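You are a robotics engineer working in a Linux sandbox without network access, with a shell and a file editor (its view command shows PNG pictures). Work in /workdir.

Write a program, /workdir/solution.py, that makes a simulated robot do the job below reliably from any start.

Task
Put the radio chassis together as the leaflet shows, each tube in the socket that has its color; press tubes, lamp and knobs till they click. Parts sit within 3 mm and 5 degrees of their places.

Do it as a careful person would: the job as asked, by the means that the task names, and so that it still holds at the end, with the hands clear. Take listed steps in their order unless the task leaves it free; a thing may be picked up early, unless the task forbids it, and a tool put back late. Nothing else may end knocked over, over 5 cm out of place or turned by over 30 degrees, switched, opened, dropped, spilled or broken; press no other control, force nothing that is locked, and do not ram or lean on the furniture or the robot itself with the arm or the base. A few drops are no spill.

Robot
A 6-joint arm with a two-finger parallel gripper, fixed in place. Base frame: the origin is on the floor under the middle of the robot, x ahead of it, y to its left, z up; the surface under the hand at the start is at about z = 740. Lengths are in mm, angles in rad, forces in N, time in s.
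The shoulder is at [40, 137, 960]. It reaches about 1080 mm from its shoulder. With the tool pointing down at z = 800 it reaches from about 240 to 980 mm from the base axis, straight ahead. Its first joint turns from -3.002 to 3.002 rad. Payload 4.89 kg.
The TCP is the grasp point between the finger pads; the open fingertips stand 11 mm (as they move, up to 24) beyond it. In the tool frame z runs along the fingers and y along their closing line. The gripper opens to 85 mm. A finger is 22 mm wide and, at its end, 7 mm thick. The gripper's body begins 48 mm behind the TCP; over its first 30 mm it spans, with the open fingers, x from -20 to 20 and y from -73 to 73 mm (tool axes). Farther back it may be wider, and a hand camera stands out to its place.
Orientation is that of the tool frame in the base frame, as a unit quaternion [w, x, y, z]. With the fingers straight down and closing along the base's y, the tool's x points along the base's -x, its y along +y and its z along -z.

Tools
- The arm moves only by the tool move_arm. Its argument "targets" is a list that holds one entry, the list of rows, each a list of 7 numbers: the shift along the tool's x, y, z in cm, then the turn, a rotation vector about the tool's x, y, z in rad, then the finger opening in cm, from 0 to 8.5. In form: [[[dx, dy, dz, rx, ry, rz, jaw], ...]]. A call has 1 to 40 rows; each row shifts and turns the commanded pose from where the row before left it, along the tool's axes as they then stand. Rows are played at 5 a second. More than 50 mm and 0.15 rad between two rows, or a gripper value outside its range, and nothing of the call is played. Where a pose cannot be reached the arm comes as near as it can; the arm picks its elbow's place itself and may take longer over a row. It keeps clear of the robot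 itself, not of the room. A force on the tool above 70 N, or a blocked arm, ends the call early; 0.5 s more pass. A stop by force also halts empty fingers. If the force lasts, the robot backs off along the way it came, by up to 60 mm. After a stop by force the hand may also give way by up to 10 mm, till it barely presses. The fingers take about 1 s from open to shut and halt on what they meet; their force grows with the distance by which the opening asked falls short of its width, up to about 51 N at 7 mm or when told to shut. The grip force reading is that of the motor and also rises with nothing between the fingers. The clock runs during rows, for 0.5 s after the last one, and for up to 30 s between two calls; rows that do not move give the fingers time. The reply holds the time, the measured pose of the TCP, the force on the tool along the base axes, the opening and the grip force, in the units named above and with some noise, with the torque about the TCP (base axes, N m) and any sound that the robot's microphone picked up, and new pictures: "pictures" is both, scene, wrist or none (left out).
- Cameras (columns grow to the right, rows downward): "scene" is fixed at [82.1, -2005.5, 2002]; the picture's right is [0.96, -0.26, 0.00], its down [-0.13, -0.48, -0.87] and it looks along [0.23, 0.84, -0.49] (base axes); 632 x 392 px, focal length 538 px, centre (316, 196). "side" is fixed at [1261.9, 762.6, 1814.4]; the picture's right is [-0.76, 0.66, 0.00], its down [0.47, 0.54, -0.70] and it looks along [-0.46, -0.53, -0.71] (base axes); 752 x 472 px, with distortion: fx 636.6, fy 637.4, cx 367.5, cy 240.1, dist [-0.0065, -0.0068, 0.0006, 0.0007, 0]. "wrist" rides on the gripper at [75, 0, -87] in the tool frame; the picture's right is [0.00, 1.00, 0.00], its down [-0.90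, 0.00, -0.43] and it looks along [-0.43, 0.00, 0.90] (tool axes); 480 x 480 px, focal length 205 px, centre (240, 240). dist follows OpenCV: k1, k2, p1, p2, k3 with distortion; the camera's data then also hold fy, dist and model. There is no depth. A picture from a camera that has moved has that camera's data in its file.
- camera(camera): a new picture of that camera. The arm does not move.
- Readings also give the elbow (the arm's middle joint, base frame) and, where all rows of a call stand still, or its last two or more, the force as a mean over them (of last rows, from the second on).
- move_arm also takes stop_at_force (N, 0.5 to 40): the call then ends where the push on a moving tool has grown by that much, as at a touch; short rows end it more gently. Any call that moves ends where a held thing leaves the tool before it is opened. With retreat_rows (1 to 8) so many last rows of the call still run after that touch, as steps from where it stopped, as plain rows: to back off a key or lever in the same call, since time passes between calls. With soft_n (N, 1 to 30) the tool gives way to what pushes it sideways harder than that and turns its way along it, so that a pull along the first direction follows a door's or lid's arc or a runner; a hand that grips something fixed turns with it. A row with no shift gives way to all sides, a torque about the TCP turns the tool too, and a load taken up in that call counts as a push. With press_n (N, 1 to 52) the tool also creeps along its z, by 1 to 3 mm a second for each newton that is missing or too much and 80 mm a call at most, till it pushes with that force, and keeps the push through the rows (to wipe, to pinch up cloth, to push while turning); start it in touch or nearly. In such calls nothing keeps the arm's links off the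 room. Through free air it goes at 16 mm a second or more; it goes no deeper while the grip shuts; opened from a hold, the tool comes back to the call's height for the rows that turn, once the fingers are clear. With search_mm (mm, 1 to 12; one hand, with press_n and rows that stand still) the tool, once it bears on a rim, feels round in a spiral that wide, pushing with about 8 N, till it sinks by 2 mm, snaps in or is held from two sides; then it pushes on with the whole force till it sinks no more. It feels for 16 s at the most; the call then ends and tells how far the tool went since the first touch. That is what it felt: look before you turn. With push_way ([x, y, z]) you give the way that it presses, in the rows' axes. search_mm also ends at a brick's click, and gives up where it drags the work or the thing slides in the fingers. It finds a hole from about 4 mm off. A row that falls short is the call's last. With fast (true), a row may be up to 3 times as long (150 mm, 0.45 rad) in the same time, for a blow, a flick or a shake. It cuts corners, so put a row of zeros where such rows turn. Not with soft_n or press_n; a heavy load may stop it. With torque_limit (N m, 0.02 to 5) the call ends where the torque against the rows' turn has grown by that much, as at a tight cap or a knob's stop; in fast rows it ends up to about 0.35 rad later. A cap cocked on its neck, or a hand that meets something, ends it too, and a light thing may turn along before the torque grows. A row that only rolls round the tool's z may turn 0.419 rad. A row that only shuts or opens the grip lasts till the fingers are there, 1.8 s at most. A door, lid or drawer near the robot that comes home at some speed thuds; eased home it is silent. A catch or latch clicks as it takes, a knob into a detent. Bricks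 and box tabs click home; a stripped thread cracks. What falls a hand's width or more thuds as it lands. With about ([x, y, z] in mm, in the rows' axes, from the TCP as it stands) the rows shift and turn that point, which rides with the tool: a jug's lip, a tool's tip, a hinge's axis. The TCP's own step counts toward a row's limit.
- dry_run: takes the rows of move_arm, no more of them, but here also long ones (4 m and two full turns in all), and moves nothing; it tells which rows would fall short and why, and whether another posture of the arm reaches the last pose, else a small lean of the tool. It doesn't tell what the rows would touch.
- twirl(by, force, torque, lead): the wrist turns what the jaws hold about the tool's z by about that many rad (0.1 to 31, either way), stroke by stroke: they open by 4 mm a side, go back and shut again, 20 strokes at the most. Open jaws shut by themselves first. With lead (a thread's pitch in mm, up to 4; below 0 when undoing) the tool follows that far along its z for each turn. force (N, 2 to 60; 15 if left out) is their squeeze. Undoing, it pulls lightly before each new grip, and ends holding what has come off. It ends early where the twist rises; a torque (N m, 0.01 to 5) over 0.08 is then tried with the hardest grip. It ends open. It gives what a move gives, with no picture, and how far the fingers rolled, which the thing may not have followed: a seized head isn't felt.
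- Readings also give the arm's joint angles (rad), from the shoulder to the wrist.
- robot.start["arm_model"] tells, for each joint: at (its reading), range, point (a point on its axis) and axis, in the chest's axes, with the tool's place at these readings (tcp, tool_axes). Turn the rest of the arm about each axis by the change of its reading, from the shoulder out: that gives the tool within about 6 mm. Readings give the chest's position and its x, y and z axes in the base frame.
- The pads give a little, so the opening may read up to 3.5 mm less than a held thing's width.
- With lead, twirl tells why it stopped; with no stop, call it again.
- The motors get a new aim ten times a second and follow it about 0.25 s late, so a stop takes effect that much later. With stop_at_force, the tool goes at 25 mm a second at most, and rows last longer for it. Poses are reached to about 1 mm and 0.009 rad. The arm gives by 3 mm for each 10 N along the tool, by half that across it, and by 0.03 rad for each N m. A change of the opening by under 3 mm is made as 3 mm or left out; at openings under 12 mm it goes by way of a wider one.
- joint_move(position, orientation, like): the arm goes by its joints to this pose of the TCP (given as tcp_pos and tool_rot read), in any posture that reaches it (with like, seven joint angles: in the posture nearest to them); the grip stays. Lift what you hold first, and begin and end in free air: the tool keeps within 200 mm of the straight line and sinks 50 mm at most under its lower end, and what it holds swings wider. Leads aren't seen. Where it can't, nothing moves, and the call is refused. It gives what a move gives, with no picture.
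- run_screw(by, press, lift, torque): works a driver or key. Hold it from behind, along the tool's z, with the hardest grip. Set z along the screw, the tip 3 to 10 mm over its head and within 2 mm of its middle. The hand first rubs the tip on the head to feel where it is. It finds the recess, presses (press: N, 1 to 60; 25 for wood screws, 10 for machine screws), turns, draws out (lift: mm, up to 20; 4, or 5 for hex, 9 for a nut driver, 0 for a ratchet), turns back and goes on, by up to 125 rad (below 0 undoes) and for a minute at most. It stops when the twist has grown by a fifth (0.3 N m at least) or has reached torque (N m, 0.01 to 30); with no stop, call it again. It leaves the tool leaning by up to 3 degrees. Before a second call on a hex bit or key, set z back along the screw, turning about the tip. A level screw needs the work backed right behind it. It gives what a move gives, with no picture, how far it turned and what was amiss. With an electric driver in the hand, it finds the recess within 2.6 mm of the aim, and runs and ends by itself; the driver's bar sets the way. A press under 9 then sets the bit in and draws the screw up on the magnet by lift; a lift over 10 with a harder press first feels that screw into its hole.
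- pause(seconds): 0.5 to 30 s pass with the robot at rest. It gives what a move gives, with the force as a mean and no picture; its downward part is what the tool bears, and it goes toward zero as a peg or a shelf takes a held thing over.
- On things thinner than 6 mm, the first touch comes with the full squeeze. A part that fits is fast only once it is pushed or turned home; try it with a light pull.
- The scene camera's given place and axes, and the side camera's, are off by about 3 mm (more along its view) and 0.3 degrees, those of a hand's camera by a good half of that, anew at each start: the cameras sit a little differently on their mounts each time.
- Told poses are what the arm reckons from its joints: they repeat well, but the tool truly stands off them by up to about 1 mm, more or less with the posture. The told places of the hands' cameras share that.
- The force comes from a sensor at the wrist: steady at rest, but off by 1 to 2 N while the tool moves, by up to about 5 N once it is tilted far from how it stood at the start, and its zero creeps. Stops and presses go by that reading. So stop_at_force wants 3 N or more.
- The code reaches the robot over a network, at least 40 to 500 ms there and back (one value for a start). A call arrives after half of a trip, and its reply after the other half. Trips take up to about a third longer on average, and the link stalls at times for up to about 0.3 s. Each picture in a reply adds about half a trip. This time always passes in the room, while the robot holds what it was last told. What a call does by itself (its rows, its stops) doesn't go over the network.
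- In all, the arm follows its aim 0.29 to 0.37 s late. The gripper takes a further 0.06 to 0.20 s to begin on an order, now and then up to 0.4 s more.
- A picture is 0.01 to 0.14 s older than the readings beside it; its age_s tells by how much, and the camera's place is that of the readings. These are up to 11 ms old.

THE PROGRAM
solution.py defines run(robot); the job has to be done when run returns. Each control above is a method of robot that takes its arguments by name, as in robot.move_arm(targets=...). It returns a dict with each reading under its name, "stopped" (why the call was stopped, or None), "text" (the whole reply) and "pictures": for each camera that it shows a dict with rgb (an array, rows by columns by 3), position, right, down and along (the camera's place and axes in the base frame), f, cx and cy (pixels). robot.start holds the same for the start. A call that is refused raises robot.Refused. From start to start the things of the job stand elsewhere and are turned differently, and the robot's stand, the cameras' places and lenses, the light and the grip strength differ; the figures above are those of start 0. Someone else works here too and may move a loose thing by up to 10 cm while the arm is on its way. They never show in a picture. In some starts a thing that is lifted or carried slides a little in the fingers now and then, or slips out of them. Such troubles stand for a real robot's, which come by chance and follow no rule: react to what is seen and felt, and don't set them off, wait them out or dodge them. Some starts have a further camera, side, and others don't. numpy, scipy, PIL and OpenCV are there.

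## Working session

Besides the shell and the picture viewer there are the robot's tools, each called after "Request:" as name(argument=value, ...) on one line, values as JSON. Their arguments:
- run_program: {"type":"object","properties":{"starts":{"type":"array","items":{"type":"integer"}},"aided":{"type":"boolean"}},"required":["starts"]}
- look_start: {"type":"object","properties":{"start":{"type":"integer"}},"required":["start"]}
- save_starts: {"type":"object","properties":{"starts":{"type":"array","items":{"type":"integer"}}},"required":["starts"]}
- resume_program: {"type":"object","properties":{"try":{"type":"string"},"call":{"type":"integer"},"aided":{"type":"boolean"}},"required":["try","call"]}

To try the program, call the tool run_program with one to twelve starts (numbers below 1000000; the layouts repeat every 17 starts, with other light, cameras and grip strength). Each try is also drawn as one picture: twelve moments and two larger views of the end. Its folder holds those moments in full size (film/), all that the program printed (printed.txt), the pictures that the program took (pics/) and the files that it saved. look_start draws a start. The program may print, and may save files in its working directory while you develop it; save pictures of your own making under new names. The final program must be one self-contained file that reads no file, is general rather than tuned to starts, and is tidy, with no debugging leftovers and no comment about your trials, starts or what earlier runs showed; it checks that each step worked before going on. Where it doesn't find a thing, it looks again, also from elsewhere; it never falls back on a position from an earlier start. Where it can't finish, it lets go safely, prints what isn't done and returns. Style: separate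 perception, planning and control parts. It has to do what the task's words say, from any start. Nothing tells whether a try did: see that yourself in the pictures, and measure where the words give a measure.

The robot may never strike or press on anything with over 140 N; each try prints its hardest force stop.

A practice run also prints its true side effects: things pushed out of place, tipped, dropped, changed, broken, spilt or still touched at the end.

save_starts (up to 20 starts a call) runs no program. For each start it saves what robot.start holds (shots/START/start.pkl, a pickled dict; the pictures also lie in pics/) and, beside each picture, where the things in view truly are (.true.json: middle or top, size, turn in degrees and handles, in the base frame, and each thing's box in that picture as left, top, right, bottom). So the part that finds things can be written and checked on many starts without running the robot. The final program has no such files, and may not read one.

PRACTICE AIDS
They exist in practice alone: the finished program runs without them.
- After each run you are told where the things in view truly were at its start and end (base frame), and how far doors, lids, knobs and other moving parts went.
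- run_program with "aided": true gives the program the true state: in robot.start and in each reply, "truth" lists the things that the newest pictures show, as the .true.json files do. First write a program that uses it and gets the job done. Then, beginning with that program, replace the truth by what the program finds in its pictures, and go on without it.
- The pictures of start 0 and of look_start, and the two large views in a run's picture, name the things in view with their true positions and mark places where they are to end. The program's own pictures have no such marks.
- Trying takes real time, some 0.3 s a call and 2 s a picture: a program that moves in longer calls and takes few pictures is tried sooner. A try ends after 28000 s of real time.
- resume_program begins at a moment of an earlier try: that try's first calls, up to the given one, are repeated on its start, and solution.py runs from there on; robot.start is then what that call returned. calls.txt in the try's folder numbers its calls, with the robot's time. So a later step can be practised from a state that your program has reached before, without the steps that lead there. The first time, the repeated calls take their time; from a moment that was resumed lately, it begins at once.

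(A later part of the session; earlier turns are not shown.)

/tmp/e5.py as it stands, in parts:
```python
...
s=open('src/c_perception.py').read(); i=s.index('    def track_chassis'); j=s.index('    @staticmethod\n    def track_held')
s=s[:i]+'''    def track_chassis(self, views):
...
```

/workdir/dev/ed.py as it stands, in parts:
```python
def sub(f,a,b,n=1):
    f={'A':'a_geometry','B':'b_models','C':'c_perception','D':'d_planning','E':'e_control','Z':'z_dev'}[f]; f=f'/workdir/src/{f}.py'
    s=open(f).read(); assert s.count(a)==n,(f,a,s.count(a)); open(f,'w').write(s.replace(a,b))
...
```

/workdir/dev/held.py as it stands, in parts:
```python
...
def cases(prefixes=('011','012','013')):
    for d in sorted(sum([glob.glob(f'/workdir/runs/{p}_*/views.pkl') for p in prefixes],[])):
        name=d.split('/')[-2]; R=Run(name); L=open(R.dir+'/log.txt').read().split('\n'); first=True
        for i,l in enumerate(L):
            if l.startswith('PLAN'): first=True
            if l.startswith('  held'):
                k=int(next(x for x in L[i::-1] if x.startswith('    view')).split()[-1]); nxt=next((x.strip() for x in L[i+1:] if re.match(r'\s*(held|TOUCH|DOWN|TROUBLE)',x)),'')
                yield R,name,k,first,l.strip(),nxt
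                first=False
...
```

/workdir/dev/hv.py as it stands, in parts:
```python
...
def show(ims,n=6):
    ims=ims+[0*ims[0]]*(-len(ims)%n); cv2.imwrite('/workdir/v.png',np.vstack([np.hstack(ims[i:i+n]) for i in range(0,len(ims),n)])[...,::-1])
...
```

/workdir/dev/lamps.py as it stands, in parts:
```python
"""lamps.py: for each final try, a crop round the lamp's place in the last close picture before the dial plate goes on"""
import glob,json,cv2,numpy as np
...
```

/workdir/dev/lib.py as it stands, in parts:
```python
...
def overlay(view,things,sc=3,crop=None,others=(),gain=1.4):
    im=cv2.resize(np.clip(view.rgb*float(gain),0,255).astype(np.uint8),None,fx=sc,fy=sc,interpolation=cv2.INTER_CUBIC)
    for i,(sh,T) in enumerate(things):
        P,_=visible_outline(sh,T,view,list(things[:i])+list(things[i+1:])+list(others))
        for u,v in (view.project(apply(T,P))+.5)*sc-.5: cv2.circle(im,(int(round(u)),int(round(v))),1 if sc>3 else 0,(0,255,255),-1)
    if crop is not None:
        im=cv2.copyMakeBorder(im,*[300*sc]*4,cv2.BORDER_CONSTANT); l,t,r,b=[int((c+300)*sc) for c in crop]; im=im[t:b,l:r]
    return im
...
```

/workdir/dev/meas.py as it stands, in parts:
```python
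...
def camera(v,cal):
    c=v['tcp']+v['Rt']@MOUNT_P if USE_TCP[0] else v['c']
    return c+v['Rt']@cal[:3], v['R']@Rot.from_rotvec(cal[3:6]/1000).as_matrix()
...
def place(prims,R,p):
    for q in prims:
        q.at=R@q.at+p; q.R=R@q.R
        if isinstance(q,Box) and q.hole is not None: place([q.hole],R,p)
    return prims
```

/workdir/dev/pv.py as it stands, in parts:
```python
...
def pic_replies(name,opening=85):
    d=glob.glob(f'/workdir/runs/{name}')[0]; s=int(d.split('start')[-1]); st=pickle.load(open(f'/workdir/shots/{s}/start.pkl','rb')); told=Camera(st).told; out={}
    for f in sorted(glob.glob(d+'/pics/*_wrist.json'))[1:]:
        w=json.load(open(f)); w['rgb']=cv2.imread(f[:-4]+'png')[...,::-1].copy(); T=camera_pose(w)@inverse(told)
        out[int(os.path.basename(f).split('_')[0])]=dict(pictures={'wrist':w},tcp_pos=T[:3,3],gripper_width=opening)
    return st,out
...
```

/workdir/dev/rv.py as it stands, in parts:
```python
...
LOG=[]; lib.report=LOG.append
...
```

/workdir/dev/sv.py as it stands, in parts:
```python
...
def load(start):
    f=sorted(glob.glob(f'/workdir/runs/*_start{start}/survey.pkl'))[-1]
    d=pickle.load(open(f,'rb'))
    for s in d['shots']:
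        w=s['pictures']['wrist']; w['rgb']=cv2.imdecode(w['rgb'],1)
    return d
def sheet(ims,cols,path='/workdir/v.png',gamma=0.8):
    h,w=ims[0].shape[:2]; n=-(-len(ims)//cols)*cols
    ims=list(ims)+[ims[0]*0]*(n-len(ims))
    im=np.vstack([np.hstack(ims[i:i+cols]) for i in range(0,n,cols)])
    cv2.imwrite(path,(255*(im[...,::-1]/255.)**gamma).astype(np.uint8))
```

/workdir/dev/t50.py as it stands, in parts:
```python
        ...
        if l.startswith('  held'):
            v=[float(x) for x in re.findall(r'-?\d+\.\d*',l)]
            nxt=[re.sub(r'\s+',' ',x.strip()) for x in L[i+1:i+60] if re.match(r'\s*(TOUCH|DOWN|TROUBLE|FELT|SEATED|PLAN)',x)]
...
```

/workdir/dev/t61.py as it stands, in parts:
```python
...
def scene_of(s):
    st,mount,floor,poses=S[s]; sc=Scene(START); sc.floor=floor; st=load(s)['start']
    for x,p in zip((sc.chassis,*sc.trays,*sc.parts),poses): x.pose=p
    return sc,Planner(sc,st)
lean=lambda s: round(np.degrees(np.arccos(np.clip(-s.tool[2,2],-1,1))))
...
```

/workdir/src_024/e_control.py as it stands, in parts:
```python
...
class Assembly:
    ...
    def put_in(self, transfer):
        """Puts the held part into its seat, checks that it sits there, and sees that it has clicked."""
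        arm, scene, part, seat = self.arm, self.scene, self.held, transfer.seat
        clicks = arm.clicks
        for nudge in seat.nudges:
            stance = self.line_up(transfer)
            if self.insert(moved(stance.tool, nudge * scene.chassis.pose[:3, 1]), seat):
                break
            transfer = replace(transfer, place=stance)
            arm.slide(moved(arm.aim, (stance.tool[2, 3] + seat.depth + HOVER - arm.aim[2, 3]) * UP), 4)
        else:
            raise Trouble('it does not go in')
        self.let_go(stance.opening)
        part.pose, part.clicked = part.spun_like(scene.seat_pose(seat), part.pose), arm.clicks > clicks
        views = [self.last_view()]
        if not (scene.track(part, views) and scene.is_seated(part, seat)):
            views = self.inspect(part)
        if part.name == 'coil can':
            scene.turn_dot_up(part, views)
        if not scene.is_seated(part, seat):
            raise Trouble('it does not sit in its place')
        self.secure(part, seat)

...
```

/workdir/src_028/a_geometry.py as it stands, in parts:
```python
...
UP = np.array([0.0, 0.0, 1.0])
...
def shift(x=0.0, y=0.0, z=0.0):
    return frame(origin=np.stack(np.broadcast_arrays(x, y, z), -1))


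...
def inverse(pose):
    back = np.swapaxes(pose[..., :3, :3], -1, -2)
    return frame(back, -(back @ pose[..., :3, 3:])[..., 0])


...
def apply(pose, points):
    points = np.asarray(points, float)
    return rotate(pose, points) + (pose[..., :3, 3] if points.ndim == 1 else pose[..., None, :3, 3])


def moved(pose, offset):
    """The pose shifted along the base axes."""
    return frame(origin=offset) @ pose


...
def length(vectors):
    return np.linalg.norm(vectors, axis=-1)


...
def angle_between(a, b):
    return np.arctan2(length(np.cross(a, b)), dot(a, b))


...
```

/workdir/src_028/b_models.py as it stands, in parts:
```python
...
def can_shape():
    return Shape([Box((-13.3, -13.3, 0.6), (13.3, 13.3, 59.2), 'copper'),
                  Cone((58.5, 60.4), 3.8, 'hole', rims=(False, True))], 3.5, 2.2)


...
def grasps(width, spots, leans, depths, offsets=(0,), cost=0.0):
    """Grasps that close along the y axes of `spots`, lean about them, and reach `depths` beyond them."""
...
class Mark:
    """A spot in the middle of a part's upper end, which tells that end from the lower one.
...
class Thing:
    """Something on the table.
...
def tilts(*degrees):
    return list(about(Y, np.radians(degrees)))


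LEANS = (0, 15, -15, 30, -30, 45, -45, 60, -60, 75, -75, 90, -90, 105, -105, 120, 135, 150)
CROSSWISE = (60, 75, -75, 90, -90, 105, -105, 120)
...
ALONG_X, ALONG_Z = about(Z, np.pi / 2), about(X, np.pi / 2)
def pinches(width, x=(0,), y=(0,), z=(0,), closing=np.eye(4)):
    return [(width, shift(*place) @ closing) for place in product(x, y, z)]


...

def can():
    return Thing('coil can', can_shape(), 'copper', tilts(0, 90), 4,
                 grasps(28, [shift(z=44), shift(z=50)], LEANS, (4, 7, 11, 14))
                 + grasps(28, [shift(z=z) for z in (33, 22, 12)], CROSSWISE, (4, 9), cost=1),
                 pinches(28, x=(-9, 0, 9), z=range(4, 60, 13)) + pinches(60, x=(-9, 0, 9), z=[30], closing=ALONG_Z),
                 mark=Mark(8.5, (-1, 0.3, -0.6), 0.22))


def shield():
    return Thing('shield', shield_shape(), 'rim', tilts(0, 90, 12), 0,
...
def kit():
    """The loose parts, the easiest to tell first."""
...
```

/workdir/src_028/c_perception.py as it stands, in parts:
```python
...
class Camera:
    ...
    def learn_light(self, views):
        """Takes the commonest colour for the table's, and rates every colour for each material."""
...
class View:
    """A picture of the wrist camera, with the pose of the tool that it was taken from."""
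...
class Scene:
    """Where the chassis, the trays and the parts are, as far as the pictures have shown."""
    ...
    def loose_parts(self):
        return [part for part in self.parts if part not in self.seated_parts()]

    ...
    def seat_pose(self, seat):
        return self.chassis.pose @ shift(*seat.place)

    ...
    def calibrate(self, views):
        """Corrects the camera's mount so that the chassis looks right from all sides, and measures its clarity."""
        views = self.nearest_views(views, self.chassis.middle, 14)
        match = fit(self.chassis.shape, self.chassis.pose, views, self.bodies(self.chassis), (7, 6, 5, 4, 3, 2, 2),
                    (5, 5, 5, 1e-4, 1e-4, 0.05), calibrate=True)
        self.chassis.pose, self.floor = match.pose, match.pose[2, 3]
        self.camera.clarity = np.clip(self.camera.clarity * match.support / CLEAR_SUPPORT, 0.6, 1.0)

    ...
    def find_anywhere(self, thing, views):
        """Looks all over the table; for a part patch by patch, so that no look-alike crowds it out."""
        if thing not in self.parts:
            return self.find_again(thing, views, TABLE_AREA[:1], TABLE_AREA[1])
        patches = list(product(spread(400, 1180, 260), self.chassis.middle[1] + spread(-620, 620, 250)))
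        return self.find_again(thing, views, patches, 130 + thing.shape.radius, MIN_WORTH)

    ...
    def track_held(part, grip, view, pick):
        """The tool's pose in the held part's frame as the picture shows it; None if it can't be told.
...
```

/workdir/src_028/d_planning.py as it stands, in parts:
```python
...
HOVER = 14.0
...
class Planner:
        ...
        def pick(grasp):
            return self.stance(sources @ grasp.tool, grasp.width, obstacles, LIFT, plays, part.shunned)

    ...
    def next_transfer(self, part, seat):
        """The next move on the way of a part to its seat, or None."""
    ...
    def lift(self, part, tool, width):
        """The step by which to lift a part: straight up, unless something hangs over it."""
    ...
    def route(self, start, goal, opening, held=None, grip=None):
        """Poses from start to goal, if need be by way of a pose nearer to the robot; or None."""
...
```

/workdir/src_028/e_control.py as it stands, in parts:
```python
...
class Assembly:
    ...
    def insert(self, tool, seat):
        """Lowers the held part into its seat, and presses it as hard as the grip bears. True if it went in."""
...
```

View /workdir/v.png

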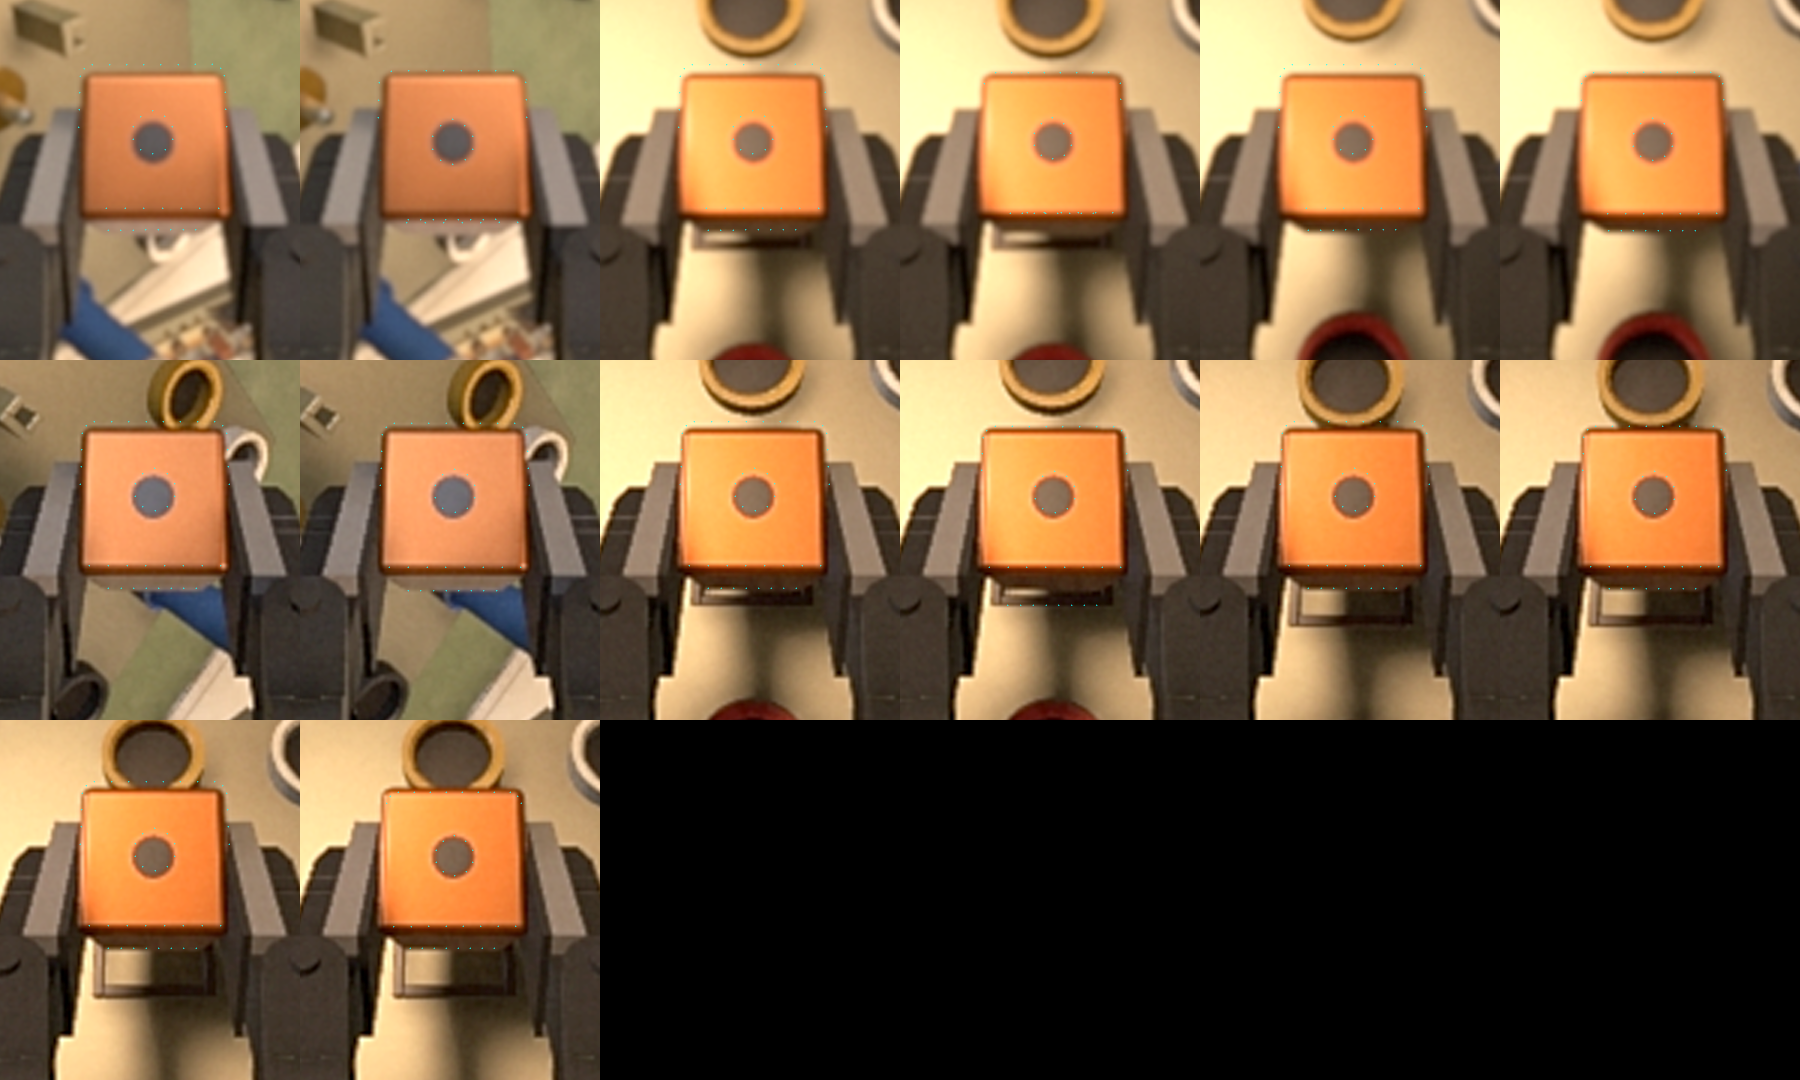

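```bash
cd /workdir/dev && grep -n "# dev" ../src/e_control.py | cut -c1-260; cat > t82.py <<'EOF'
"""in-hand corrections and outcomes by view angle, over the logged runs"""
from rv import *
import re
rows=[]
for d in sorted(sum([glob.glob(f'/workdir/runs/{p}_*/views.pkl') for p in ('019','020','023','024','025','027')],[])):
    name=d.split('/')[-2]; D=pickle.load(open(d,'rb')); L=open(d[:-9]+'log.txt').read().split('\n'); parts=kit()
    plans=[i for i,l in enumerate(L) if l.startswith('PLAN')]+[len(L)]
    for a,b in zip(plans,plans[1:]):
        if ' seat ' not in L[a]: continue
        H=[i for i in range(a,b) if L[i].startswith('  held')]
        if not H: continue
        k=int(next(x for x in L[H[0]::-1] if x.startswith('    view')).split()[-1]); st=D['shots'][k]['state']
        if st['held'] is None: continue
        p=parts[st['held']]; eye=(st['grip']@st['mount'])[:3,3]-p.shape.middle; ang=np.degrees(angle_between(eye,UP))
        ch=[[float(x) for x in re.findall(r'-?\d+\.\d*',L[i].split('foot')[1])] for i in H]
        tr=[l.strip() for l in L[H[0]:b] if l.startswith('TROUBLE') or 'TOUCH' in l]
        rows.append((p.name,ang,name,len(H),np.sum(ch,0),tr))
for r in sorted(rows,key=lambda r:(r[0].split()[-1],r[1])):
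    if (r[1]<22 or r[0]=='coil can' and r[1]>45 or r[1]>70) and r[0] not in('dial plate','speaker') and 'knob' not in r[0]: print(f'{r[0]:11s} {r[1]:3.0f} {r[2][:3]} {r[2][9:]:5s} n{r[3]} x{r[4][0]:5.1f} z{r[4][2]:5.1f} deg{r[4][4]:5.1f}',' | '.join(re.sub(r'\s+',' ',t)[:75] for t in r[5][:2]))
EOF
python t82.py
```

```text
42:            trace(self, poses[-1], options)  # dev
131:        keep(self, view)  # dev
285:        report(f'  TOUCH {seat.name} {arm.pose[:3, 3] - tool[:3, 3]}')  # dev
288:            report(f'  FELT {seat.name} {arm.pose[:3, 3] - tool[:3, 3]}')  # dev
292:        report(f'  PRESSED {seat.name} {arm.pose[:3, 3] - tool[:3, 3]} clicks {arm.clicks - clicks} F {arm.force - free_force}')  # dev
307:        report(f'  TIP {part.name} {arm.pose[:3, 3] - stance.tool[:3, 3]} F {arm.force - free_force}')  # dev
323:        report(f'  DOWN {self.arm.pose[:3, 3] - stance.tool[:3, 3]}')  # dev
351:        report(f'  SEATED {part.name} {change(part, scene.seat_pose(seat), part.pose, scene.chassis.pose)}')  # dev
367:            plan_note(taken, transfer)  # dev
400:            plan_note(part, transfer)  # dev
441:        dump(self)  # dev
450:                report(f'TROUBLE {seat.name}: {trouble}')  # dev
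coil can      9 019 419   n1 x  0.0 z  0.4 deg  0.6 TOUCH coil can [-0.09 0.27 -1.45]
coil can      9 019 419   n5 x -0.4 z  5.8 deg  3.7 TOUCH coil can [-0.32 0.09 2.72]
coil can      9 027 3025  n1 x -0.8 z -0.5 deg -0.1 TOUCH coil can [-0.01 0.45 -0.21]
coil can      9 023 2019  n2 x  2.5 z  2.5 deg  4.3 TOUCH coil can [ 0.3 -0.22 7.78]
coil can      9 019 424   n1 x -0.6 z -0.5 deg -0.4 TOUCH coil can [0.18 0.24 0.28]
coil can     10 020 513   n3 x -7.6 z -2.4 deg -7.6 TOUCH coil can [-0.61 -0.47 2.83] | TROUBLE coil can: it does not sit in its place
coil can     10 020 513   n2 x -1.9 z  2.7 deg  0.4 TOUCH coil can [-0.36 0.01 -3.69]
coil can     45 019 424   n1 x  0.3 z  0.1 deg  0.1 TOUCH coil can [-0.1 -0.5 -0.42]
coil can     48 023 2015  n1 x -0.1 z -0.2 deg  0.1 TOUCH coil can [-0.32 -0.41 -0.78]
coil can     48 019 417   n1 x -0.5 z  0.1 deg -0.8 TOUCH coil can [-0.67 -0.18 -1.28]
coil can     48 019 413   n1 x -0.2 z  0.0 deg -0.3 TOUCH coil can [-0.11 0.08 -0.34] | TROUBLE coil can: its dot is not to be seen
coil can     60 027 3025  n1 x -0.2 z  1.5 deg  0.2 TOUCH coil can [ 0.88 -0.15 -1.18]
coil can     60 019 419   n2 x -3.1 z  0.9 deg -3.0 TOUCH coil can [-0.18 0.07 0.46]
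coil can     74 019 413   n1 x  0.0 z  0.0 deg  0.0 TOUCH coil can [-0.78 0.08 -0.03]
coil can     74 019 417   n1 x -0.2 z  2.7 deg  0.0 TOUCH coil can [ 1.24 -0.03 4.81]
coil can     89 020 518   n1 x  0.0 z  0.2 deg  0.0 TOUCH coil can [-0.03 0.05 -0.76]
capacitor    19 023 2019  n1 x -1.0 z  2.4 deg  0.2 TOUCH capacitor [-0.06 -0.12 -1.74]
capacitor    20 020 517   n1 x  0.5 z  0.4 deg  0.1 TOUCH capacitor [ 0.15 -0.16 0.69]
lamp         13 020 517   n1 x  0.0 z  0.0 deg  0.0 TOUCH lamp [-0.48 -0.4 -0.88]
lamp         13 027 3013  n1 x -0.3 z -0.4 deg  0.0 TROUBLE lamp: practice put-back
lamp         14 027 11    n1 x  0.0 z -0.1 deg -0.1 TOUCH lamp [-0.64 -0.25 -0.6 ]
lamp         79 019 413   n2 x -0.1 z -0.1 deg -0.1 TOUCH lamp [-0.15 0.46 4.98]
lamp         79 023 518   n2 x -4.4 z  4.2 deg  0.1 TOUCH lamp [-0.14 -0.68 5.55]
lamp         79 027 3025  n2 x -3.0 z  5.2 deg  0.0 TOUCH lamp [-0.06 -0.22 5.03]
lamp         80 020 513   n1 x -0.2 z -0.2 deg  0.0 TOUCH lamp [-0. -0.02 -0.04]
lamp         94 019 417   n1 x -0.1 z -0.1 deg  0.0 TOUCH lamp [0.34 0.45 0.33]
shield        8 019 413   n1 x  0.3 z  0.1 deg  0.5 TOUCH shield [ 2.59 0.23 10.82]
shield        8 019 424   n1 x  0.0 z  0.1 deg  0.3 TOUCH shield [ 2.79 -0.98 11.32]
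shield        8 020 522   n1 x  0.3 z  0.2 deg  0.8 TOUCH shield [ 3.01 -0.1 10.51]
shield       19 020 513   n1 x -0.2 z -0.1 deg -0.2 TOUCH shield [ 1.21 -1.14 0. ]
shield       19 027 3025  n1 x -0.3 z -0.2 deg -0.2 TOUCH shield [-0.5 -0.56 -0.65]
shield       19 019 417   n1 x -0.1 z  0.0 deg -0.6 TOUCH shield [-0.46 -0.48 -0.18]
shield       19 027 3025  n1 x -0.1 z  0.0 deg -0.2 TOUCH shield [-0.65 -0.45 -0.12]
shield       19 027 3025  n1 x  0.0 z  0.1 deg -0.6 TROUBLE shield: practice put-back
shield       19 023 2015  n1 x -0.1 z  0.0 deg -0.2 TOUCH shield [-0.97 -0.82 -0.18]
shield       22 019 424   n1 x  0.1 z  0.2 deg  0.6 TOUCH shield [ 0.61 -0.75 10.56]
black tube    7 027 3025  n1 x  0.0 z  0.0 deg  0.5 TOUCH black tube [0.69 0.1 0.02]
red tube      9 019 419   n1 x -0.1 z  0.0 deg -0.1 TOUCH red tube [-0.88 -0.12 4.52]
white tube    9 027 3010  n1 x -0.1 z -0.1 deg -0.6 TROUBLE white tube: practice put-back
gold tube     9 027 3010  n1 x -0.3 z -0.2 deg -0.4 TROUBLE gold tube: practice put-back
gold tube    10 019 417   n1 x  0.0 z -0.1 deg -0.5 TOUCH gold tube [0.05 0.23 1.46] | TROUBLE black tube: there is no way to take it
black tube   11 020 518   n1 x -0.2 z -0.2 deg -0.3 TOUCH black tube [-0.39 0.57 0.56]
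red tube     11 027 3025  n1 x -1.1 z -0.9 deg -0.5 TOUCH red tube [-0.41 -0.51 1.1 ]
white tube   11 020 518   n1 x  0.3 z  0.3 deg -0.4 TOUCH white tube [-0.2 0.56 0.89]
white tube   11 023 2019  n1 x -1.5 z  2.7 deg -0.3 TOUCH white tube [-0.42 0.12 -1.27]
gold tube    11 027 3025  n1 x -0.5 z -0.5 deg -0.3 TOUCH gold tube [0.06 0.12 1.61]
green tube   11 019 413   n1 x  0.0 z  0.0 deg  0.1 TOUCH green tube [-0.39 -0.94 1.65]
white tube   11 020 522   n1 x -0.1 z -0.1 deg -0.4 TOUCH white tube [-0.02 0.17 1.01]
black tube   11 023 518   n1 x -0.4 z -0.4 deg  0.2 TOUCH black tube [0.67 0.9 0.52]
white tube   11 023 518   n1 x  0.2 z  0.2 deg -0.4 TOUCH white tube [-0.81 0.5 4.67]
black tube   21 023 2019  n1 x -0.3 z -0.2 deg -0.2 TOUCH black tube [0.74 0.15 0.41]
black tube   21 020 517   n2 x  4.1 z  0.3 deg  4.7 TOUCH black tube [-0.04 0.32 0.93]
red tube     21 019 413   n1 x  0.8 z  0.0 deg  1.0 TOUCH red tube [-0.13 -0.19 1.22]
white tube   22 020 517   n1 x  1.0 z  0.2 deg  0.8 TOUCH white tube [-0.22 0.58 0.34]
green tube   22 019 424   n1 x  0.5 z  0.3 deg  0.0 TOUCH green tube [-0.62 -0.02 2.28]
white tube   75 020 513   n1 x -0.2 z -0.1 deg  0.0 TOUCH white tube [ 0.18 -0.03 1.1 ]
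```

```bash
cd /workdir && grep -h "  held" runs/0{19,20,23,24,25,27}_*/log.txt | sed 's/  held //; s/ n[0-9].*//' | awk '{v=$NF; $NF=""; a[$0]=a[$0]" "v} END{for(k in a) print k":"a[k]}' | while IFS=: read k v; do echo "$k: $(echo $v | tr ' ' '\n' | sort -n | head -8 | paste -sd' ')  (n=$(echo $v | wc -w))"; done; cat dev/t61.py; cat > dev/t83.py <<'EOF'
from pv import *
st,R=pic_replies('030_start4013'); keys=sorted(R)
sc=Scene(st); V=[View(R[k],sc.camera) for k in keys[:16]]
sc.camera.learn_light(V[:9]); sc.find_anywhere(sc.chassis,V[:9]); sc.calibrate(V)
p=[p for p in sc.parts if p.name=='shield'][0]; out=[]
print([k for k in keys if 305<k<365])
for k in [k for k in keys if 305<k<365]:
    R[k]['gripper_width']=39; v=View(R[k],sc.camera)
    for seat in [s for s in sc.seats if s.name=='shield']:
        pose=moved(sc.seat_pose(seat),(seat.depth+HOVER)*UP); grip=inverse(pose)@v.tool
        if length(grip[:3,3]-(0,0,55))<18:
            g=sc.track_held(p,grip,v,v.tool); print(k,grip[:3,3],LOG[-1])
            for b in ([],[(p.shape,pose)]): out.append(cv2.resize(overlay(v,b,5,(170,200,310,360)),(420,480),interpolation=cv2.INTER_AREA))
sheet(out,4)
EOF
cd dev && python t83.py
```

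```text
speaker : 0.47 0.53 0.56 0.59 0.59 0.60 0.64 0.66  (n=22)
coil can : 0.54 0.54 0.55 0.57 0.58 0.59 0.59 0.60  (n=68)
small knob : 0.67 0.70 0.75 0.75 0.75 0.76 0.78 0.78  (n=38)
dial plate : 0.71 0.74 0.77 0.78 0.78 0.79 0.79 0.80  (n=20)
large knob : 0.47 0.75 0.75 0.75 0.77 0.79 0.79 0.79  (n=17)
white tube : 0.47 0.48 0.49 0.54 0.55 0.62 0.64 0.64  (n=26)
capacitor : 0.51 0.63 0.68 0.73 0.74 0.76 0.77 0.78  (n=19)
shield : 0.09 0.13 0.50 0.50 0.50 0.61 0.61 0.62  (n=41)
gold tube : 0.47 0.52 0.59 0.60 0.61 0.64 0.65 0.65  (n=23)
green tube : 0.30 0.38 0.42 0.43 0.44 0.44 0.47 0.50  (n=26)
black tube : 0.39 0.42 0.52 0.55 0.55 0.56 0.56 0.57  (n=21)
red tube : 0.43 0.49 0.50 0.51 0.53 0.54 0.55 0.57  (n=27)
lamp : 0.54 0.54 0.55 0.56 0.56 0.59 0.60 0.61  (n=32)
"""plans the whole job on stored scenes; t61.py half [rests]"""
from rv import *
S={**pickle.load(open('scenes0.pkl','rb')),**pickle.load(open('scenes1.pkl','rb'))}
R=Run('014_start309'); START=R.start
def scene_of(s):
    st,mount,floor,poses=S[s]; sc=Scene(START); sc.floor=floor; st=load(s)['start']
    for x,p in zip((sc.chassis,*sc.trays,*sc.parts),poses): x.pose=p
    return sc,Planner(sc,st)
lean=lambda s: round(np.degrees(np.arccos(np.clip(-s.tool[2,2],-1,1))))
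def bring(sc,pl,p,seat):
    out=[]
    for _ in range(5):
        t=pl.next_transfer(p,seat)
        if t is None: return out+['NONE']
        grip=inverse(p.pose)@t.pick.tool; up=moved(t.pick.tool,pl.lift(p,t.pick.tool,t.width)); hover=moved(t.place.tool,((seat.depth if t.seat else 0)+HOVER)*UP)
        bearing=np.arctan2(*(p.middle-pl.kinematics.base)[1::-1]); vp=pl.viewpoint(p.middle,bearing+.7,.45,200)
        bad='' if vp is not None and pl.route(vp,backed_off(t.pick.tool),t.pick.opening) is not None else ' NOWAY-TO'
        bad+='' if pl.route(up,hover,t.width,p,grip) is not None else ' NOWAY-CARRY'
        out.append(f'{lean(t.pick)}>{lean(t.place)}/{t.cost:.1f}{bad}'); p.pose=t.place.tool@inverse(grip)
        if t.seat:
            seat.part=p
            if seat.clicks and pl.pressing(p).tool is None: out.append('NOPRESS')
            if pl.route(backed_off(t.place.tool),pl.overview(225,150)[3],t.place.opening) is None: out.append('NOWAY-BACK')
            return out
    return out+['LOOP']
if __name__=='__main__':
  for s in sorted(S)[int(sys.argv[1])::2]:
    sc,pl=scene_of(s); t0=time.time(); line=[]
    for seats in sc.steps:
        for seat in sorted(seats,key=lambda x:-x.place[0]):
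            ps=[p for p in sc.loose_parts() if p.name==seat.name and p.pose is not None]
            if not ps: line.append(seat.name+' missing'); continue
            p=min(ps,key=lambda p:-p.pose[2,2]); out=bring(sc,pl,p,seat)
            if len(out)>1 or 'NO' in out[0] or float(out[0].split('/')[1])>3.5: line.append(f"{seat.name}: {' '.join(out)}")
            if seat.part is None: seat.part=p; p.pose=sc.seat_pose(seat)
    print(s,'L%d'%(s%17),'x%.0f'%sc.chassis.pose[0,3],'%.0fs'%(time.time()-t0),' | '.join(line),flush=True)
[309, 311, 313, 317, 321, 324, 326, 327, 328, 329, 330, 331, 333, 337, 343, 344, 345, 347, 351, 356, 358, 359, 361]
317 [ 1.33  1.37 55.41]   held shield 0.20 n48 foot [ 0.1  0.  -0.1] deg [0.  0.5 0. ]
337 [ 0.27  0.16 56.38]   held shield 0.70 n47 foot [ 0.4 -0.1  0.1] deg [-0.   0.5  0. ]
351 [ 0.88  2.25 55.4 ]   held shield 0.34 n47 foot [0.2 0.  0. ] deg [0.  0.1 0. ]grep: runs/024_*/log.txt: No such file or directory
grep: runs/025_*/log.txt: No such file or directory
```

View /workdir/v.png

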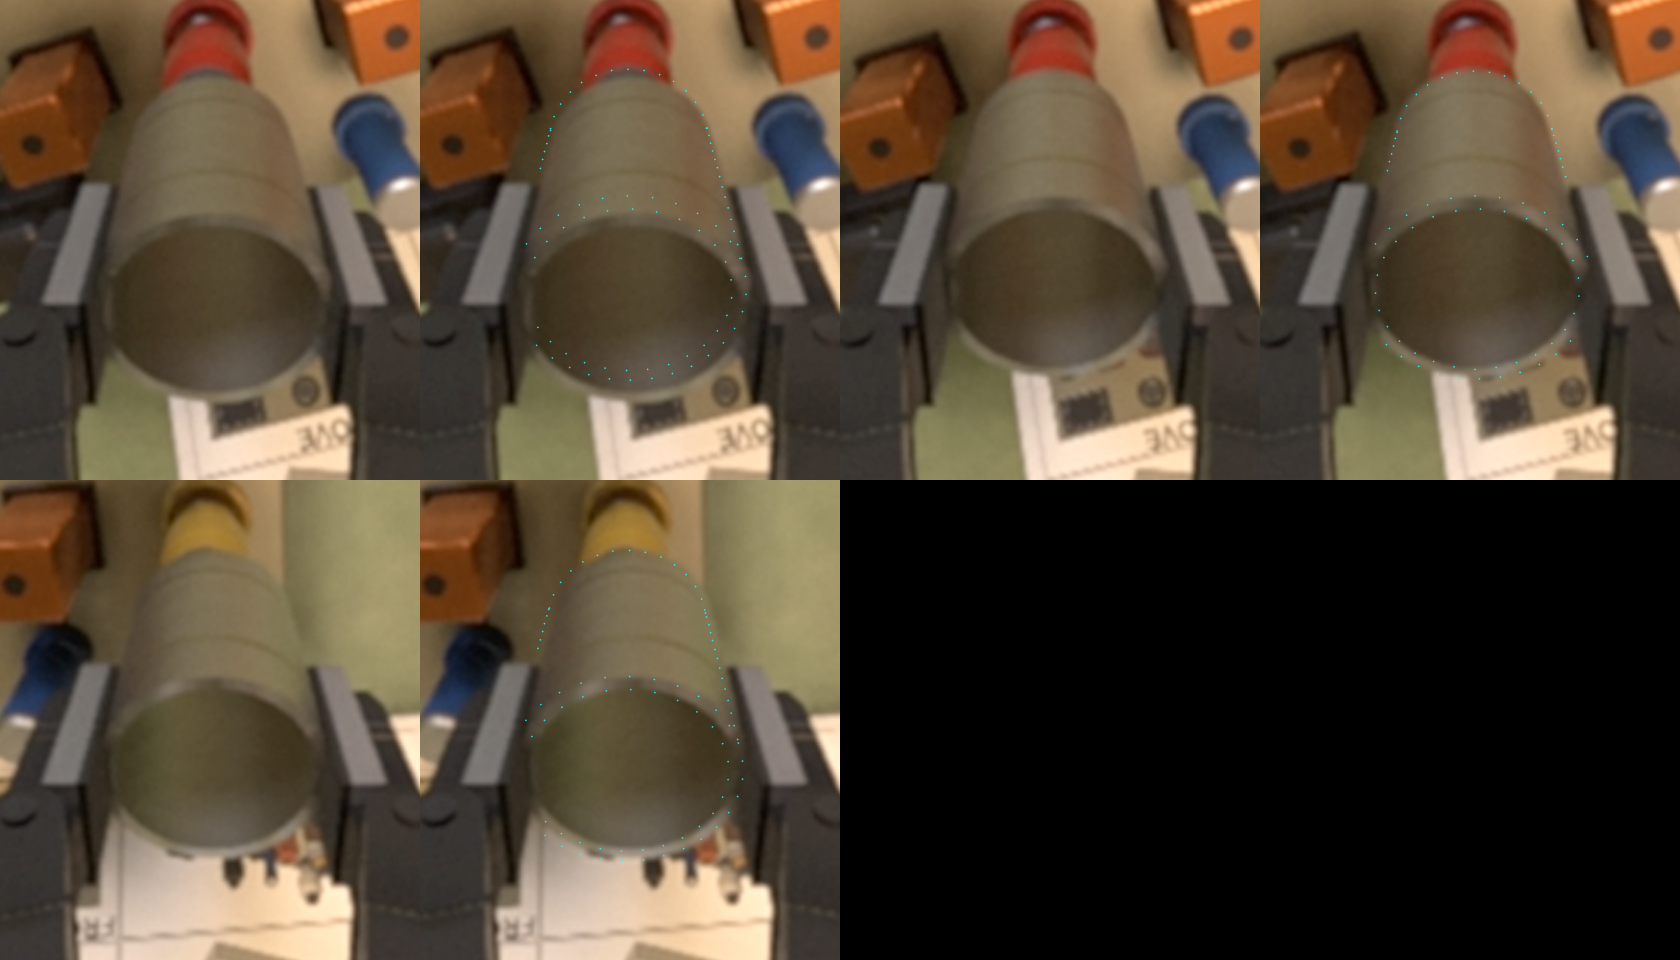

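```bash
cd /workdir && diff -r src src_028 && python - <<'EOF'
import sys; sys.path.insert(0,'dev')
from ed import *
sub('B',"""def can():
    return Thing('coil can', can_shape(), 'copper', tilts(0, 90), 4,
                 grasps(28, [shift(z=44), shift(z=50)], LEANS, (4, 7, 11, 14))
                 + grasps(28, [shift(z=z) for z in (33, 22, 12)], CROSSWISE, (4, 9), cost=1),
                 pinches(28, x=(-9, 0, 9), z=range(4, 60, 13)) + pinches(60, x=(-9, 0, 9), z=[30], closing=ALONG_Z),
                 mark=Mark(8.5, (-1, 0.3, -0.6), 0.22))
""",'''def can():
    """Grasps in which the camera sees it end on are a last resort, as its tilt in the fingers then doesn't show."""
    holds = (grasps(28, [shift(z=44), shift(z=50)], LEANS, (4, 7, 11, 14))
             + grasps(28, [shift(z=z) for z in (33, 22, 12)], CROSSWISE, (4, 9), cost=1))
    return Thing('coil can', can_shape(), 'copper', tilts(0, 90), 4,
                 [replace(grasp, cost=grasp.cost + 5 * is_end_on(grasp)) for grasp in holds],
                 pinches(28, x=(-9, 0, 9), z=range(4, 60, 13)) + pinches(60, x=(-9, 0, 9), z=[30], closing=ALONG_Z),
                 mark=Mark(8.5, (-1, 0.3, -0.6), 0.22))
''')
EOF
cat dev/ed.py; sed -n 145,178p src/b_models.py; sed -n 1,22p src/a_geometry.py; sed -n '/^def hand/,/^$/p' src/b_models.py; grep -n "CAMERA\|75" src/b_models.py | head
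```

```text
def sub(f,a,b,n=1):
    f={'A':'a_geometry','B':'b_models','C':'c_perception','D':'d_planning','E':'e_control','Z':'z_dev'}[f]; f=f'/workdir/src/{f}.py'
    s=open(f).read(); assert s.count(a)==n,(f,a,s.count(a)); open(f,'w').write(s.replace(a,b))
def between(f,a,b,new):
    f={'A':'a_geometry','B':'b_models','C':'c_perception','D':'d_planning','E':'e_control','Z':'z_dev'}[f]; f=f'/workdir/src/{f}.py'
    s=open(f).read(); assert s.count(a)==1,(a,s.count(a)); i=s.index(a); j=s.index(b,i) if b else len(s); open(f,'w').write(s[:i]+new+s[j:])

def grasps(width, spots, leans, depths, offsets=(0,), cost=0.0):
    """Grasps that close along the y axes of `spots`, lean about them, and reach `depths` beyond them."""
    found = []
    for (rank, spot), lean, depth, offset in product(enumerate(spots), leans, depths, offsets):
        tool = spot @ about(Y, np.radians(lean)) @ DOWN @ shift(offset, 0, depth - finger_reach(width))
        drawbacks = (lean / (45 if lean > 0 else 38)) ** 2 + 0.5 * (1 - depth / max(depths)) + 0.06 * abs(offset)
        found.append(Grasp(tool, width, cost + 0.1 * rank + drawbacks))
    return found


def makeshift_grasps(thing):
    """Grasps from all round the thing's pinches, as far as the hand stays clear of the thing itself."""
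    found = []
    for (width, spot), lean, depth, offset in product(thing.pinches, np.arange(24) * np.pi / 12, (2.5, 6), (0, 7, -7)):
        tool = spot @ about(Y, lean) @ shift(offset, 0, depth - finger_reach(width))
        points = apply(inverse(tool), thing.shape.points)
        if not any(box.holds(points).any() for box in hand_boxes(round(width) + (2 if width > 7 else 4))):
            cost = 0.04 * length(spot[:3, 3] - thing.shape.middle) + 4 / depth + 0.15 * abs(offset)
            found.append(Grasp(tool, width, cost))
    return found


@dataclass
class Mark:
    """A spot in the middle of a part's upper end, which tells that end from the lower one.

    Its colour less that of a ring of this radius round it, weighted with `contrast`, comes to over `bar`.
    """
    radius: float
    contrast: tuple
    bar: float


"""Puts the radio chassis together as its leaflet shows.

The file has five sections: geometry, the models of the kit and the hand, perception, planning and
control. Poses are 4 x 4 matrices in the base frame; lengths are in mm and angles in rad.
"""
from contextlib import suppress
from dataclasses import dataclass, field, replace
from functools import lru_cache
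from itertools import cycle, product

import cv2
import numpy as np
from scipy import ndimage
from scipy.spatial import cKDTree
from scipy.spatial.transform import Rotation

# ======================================================================================
# Geometry
# ======================================================================================

UP = np.array([0.0, 0.0, 1.0])
X, Y, Z = np.eye(3)
def hand_boxes(opening):
    """The gripper as boxes in the tool frame."""
    tip, inner = finger_reach(opening), opening / 2
    finger = [(11, inner, inner + 8, tip - 37.5, tip), (9, inner + 5, inner + 14, tip - 37.5, tip - 13),
              (19.5, inner + 1, inner + 15, tip - 66, tip - 38), (14, inner + 8, inner + 25, tip - 50, tip - 35),
              (14, inner + 8, inner + 32, -95, tip - 44)]
    boxes = [Box((-x, s * y0, z0), (x, s * y1, z1), None) for x, y0, y1, z0, z1 in finger for s in (-1, 1)]
    return boxes + [Box((-20, -max(inner + 8, 40), -100), (20, max(inner + 8, 40), -48), None),
                    Box((-38, -42, -145), (38, 42, -84), None)]

31:    return [Box((-6.3, s * 35.75, 0), (6.3, s * 44.95, height), colour, at=shift(x, y, z),
43:    solids += [ring(place, 17.5, 13.75, 10.2, colour) for colour, place in SOCKETS.items()]
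106:    return Shape([Box((-2.4, -40.75, 0), (2.4, 40.75, 84), 'board'), Cone((-2.6, -1), 33, 'gasket', 29, at, face),
256:LEANS = (0, 15, -15, 30, -30, 45, -45, 60, -60, 75, -75, 90, -90, 105, -105, 120, 135, 150)
257:CROSSWISE = (60, 75, -75, 90, -90, 105, -105, 120)
278:                 pinches(21, z=range(3, 64, 12)) + pinches(65.5, x=(0, 6), z=[32.75], closing=ALONG_Z))
311:                 mark=Mark(0.75 * radius, (0, -1, 0.4), 0.15))
323:    corners = [shift(y=30 * side, z=75) @ about(X, -side * angle) @ ALONG_X @ way
```

```bash
cd /workdir && cp src_028/b_models.py src/b_models.py && cd dev && python - <<'EOF'
from lib import *
for z in (50,44,33,22,12):
    print(z,[(l,round(np.degrees(angle_between(apply(grasps(28,[shift(z=z)],(l,),(9,))[0].tool,(75,0,-87))-(0,0,30),UP)))) for l in (0,15,30,45,60,75,90,-15,-30,-45)])
from ed import *
sub('B',"""def can():
    return Thing('coil can', can_shape(), 'copper', tilts(0, 90), 4,
                 grasps(28, [shift(z=44), shift(z=50)], LEANS, (4, 7, 11, 14))
                 + grasps(28, [shift(z=z) for z in (33, 22, 12)], CROSSWISE, (4, 9), cost=1),
""",'''def can():
    """Leans at which the camera sees it end on are a last resort, as its tilt in the fingers then doesn't show."""
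    def holds(heights, leans, depths, cost):
        return [grasp for lean in leans for grasp in
                grasps(28, [shift(z=z) for z in heights], [lean], depths, cost=cost + 5 * (lean in END_ON))]

    return Thing('coil can', can_shape(), 'copper', tilts(0, 90), 4,
                 holds((44, 50), LEANS, (4, 7, 11, 14), 0) + holds((33, 22, 12), CROSSWISE, (4, 9), 1),
''')
sub('B',"CROSSWISE = (60, 75, -75, 90, -90, 105, -105, 120)\n","CROSSWISE = (60, 75, -75, 90, -90, 105, -105, 120)\nEND_ON = (45, 60)\n")
EOF
cat > t84.py <<'EOF'
"""plans for the cans on the stored scenes"""
from t61 import *
for s in sorted(S)[int(sys.argv[1])::2]:
    sc,pl=scene_of(s); line=[]; t0=time.time()
    for seat in sorted(sc.steps[0],key=lambda x:-x.place[0]):
        ps=[p for p in sc.loose_parts() if p.name==seat.name and p.pose is not None]
        p=min(ps,key=lambda p:-p.pose[2,2]); out=[]
        if seat.name=='coil can':
            out.append('up' if p.pose[2,2]>.9 else 'LYING')
            for _ in range(5):
                t=pl.next_transfer(p,seat)
                if t is None: out.append('NONE'); break
                grip=inverse(p.pose)@t.pick.tool; up=moved(t.pick.tool,pl.lift(p,t.pick.tool,t.width)); hover=moved(t.place.tool,((seat.depth if t.seat else 0)+HOVER)*UP)
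                ang=np.degrees(angle_between(apply(grip,(75,0,-87))-(0,0,30),UP))
                bad='' if pl.route(up,hover,t.width,p,grip) is not None else ' NOWAY-CARRY'
                p.pose=t.place.tool@inverse(grip)
                out.append(f'{lean(t.pick)}>{lean(t.place)}/v{ang:.0f}/{t.cost:.1f}{"" if t.seat else "/up" if p.pose[2,2]>.9 else "/flat"}{bad}')
                if t.seat: break
            line.append(' '.join(out))
        seat.part=p; p.pose=sc.seat_pose(seat)
    print(s,'L%d'%(s%17),'x%.0f'%sc.chassis.pose[0,3],'%.0fs'%(time.time()-t0),' | '.join(line),flush=True)
EOF
(python t84.py 0 > o0.txt & python t84.py 1 > o1.txt; wait); cat o0.txt o1.txt
```

```text
50 [(0, 32), (15, 18), (30, 6), (45, 7), (60, 20), (75, 34), (90, 47), (-15, 45), (-30, 59), (-45, 73)]
44 [(0, 33), (15, 19), (30, 6), (45, 8), (60, 21), (75, 35), (90, 49), (-15, 47), (-30, 61), (-45, 75)]
33 [(0, 36), (15, 21), (30, 6), (45, 8), (60, 23), (75, 38), (90, 53), (-15, 50), (-30, 65), (-45, 80)]
22 [(0, 39), (15, 23), (30, 7), (45, 9), (60, 25), (75, 41), (90, 57), (-15, 54), (-30, 70), (-45, 85)]
12 [(0, 42), (15, 25), (30, 7), (45, 10), (60, 27), (75, 44), (90, 61), (-15, 58), (-30, 74), (-45, 90)]
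102 L0 x784 0s up 0>0/v34/0.0 | up 1>0/v34/0.0
104 L2 x780 0s up 0>0/v34/0.0 | up 0>0/v34/0.0
107 L5 x947 2s up 15>15/v48/0.2 | LYING 1>0/v50/5.6/flat 60>30/v60/2.2
109 L7 x898 0s up 0>0/v34/0.0 | up 0>0/v34/0.0
111 L9 x939 0s up 15>15/v48/0.2 | up 0>0/v34/0.0
113 L11 x798 2s up 0>0/v34/0.0 | LYING 2>0/v120/6.1/flat 60>30/v60/2.2
115 L13 x887 2s up 0>0/v34/0.0 | LYING 2>0/v49/5.6/flat 60>30/v60/2.2
117 L15 x770 2s up 0>0/v34/0.0 | LYING 2>0/v50/5.5/flat 60>30/v60/2.2
122 L3 x803 1s up 0>0/v34/0.0 | LYING 45>45/v74/2.8
103 L1 x788 3s up 0>0/v34/0.0 | LYING 1>0/v120/6.1/flat 60>30/v60/2.2
106 L4 x857 0s up 0>0/v34/0.0 | up 0>0/v34/0.0
108 L6 x896 0s up 0>0/v34/0.0 | up 0>0/v34/0.0
110 L8 x847 1s up 0>0/v34/0.0 | LYING 44>45/v74/3.1
112 L10 x822 0s up 0>0/v34/0.0 | up 0>0/v34/0.0
114 L12 x818 0s up 0>0/v34/0.0 | up 0>0/v34/0.0
116 L14 x795 1s up 0>0/v34/0.0 | LYING 16>75/v36/3.6/up 0>0/v34/0.0
118 L16 x951 0s up 15>15/v48/0.2 | up 15>15/v48/0.2
```

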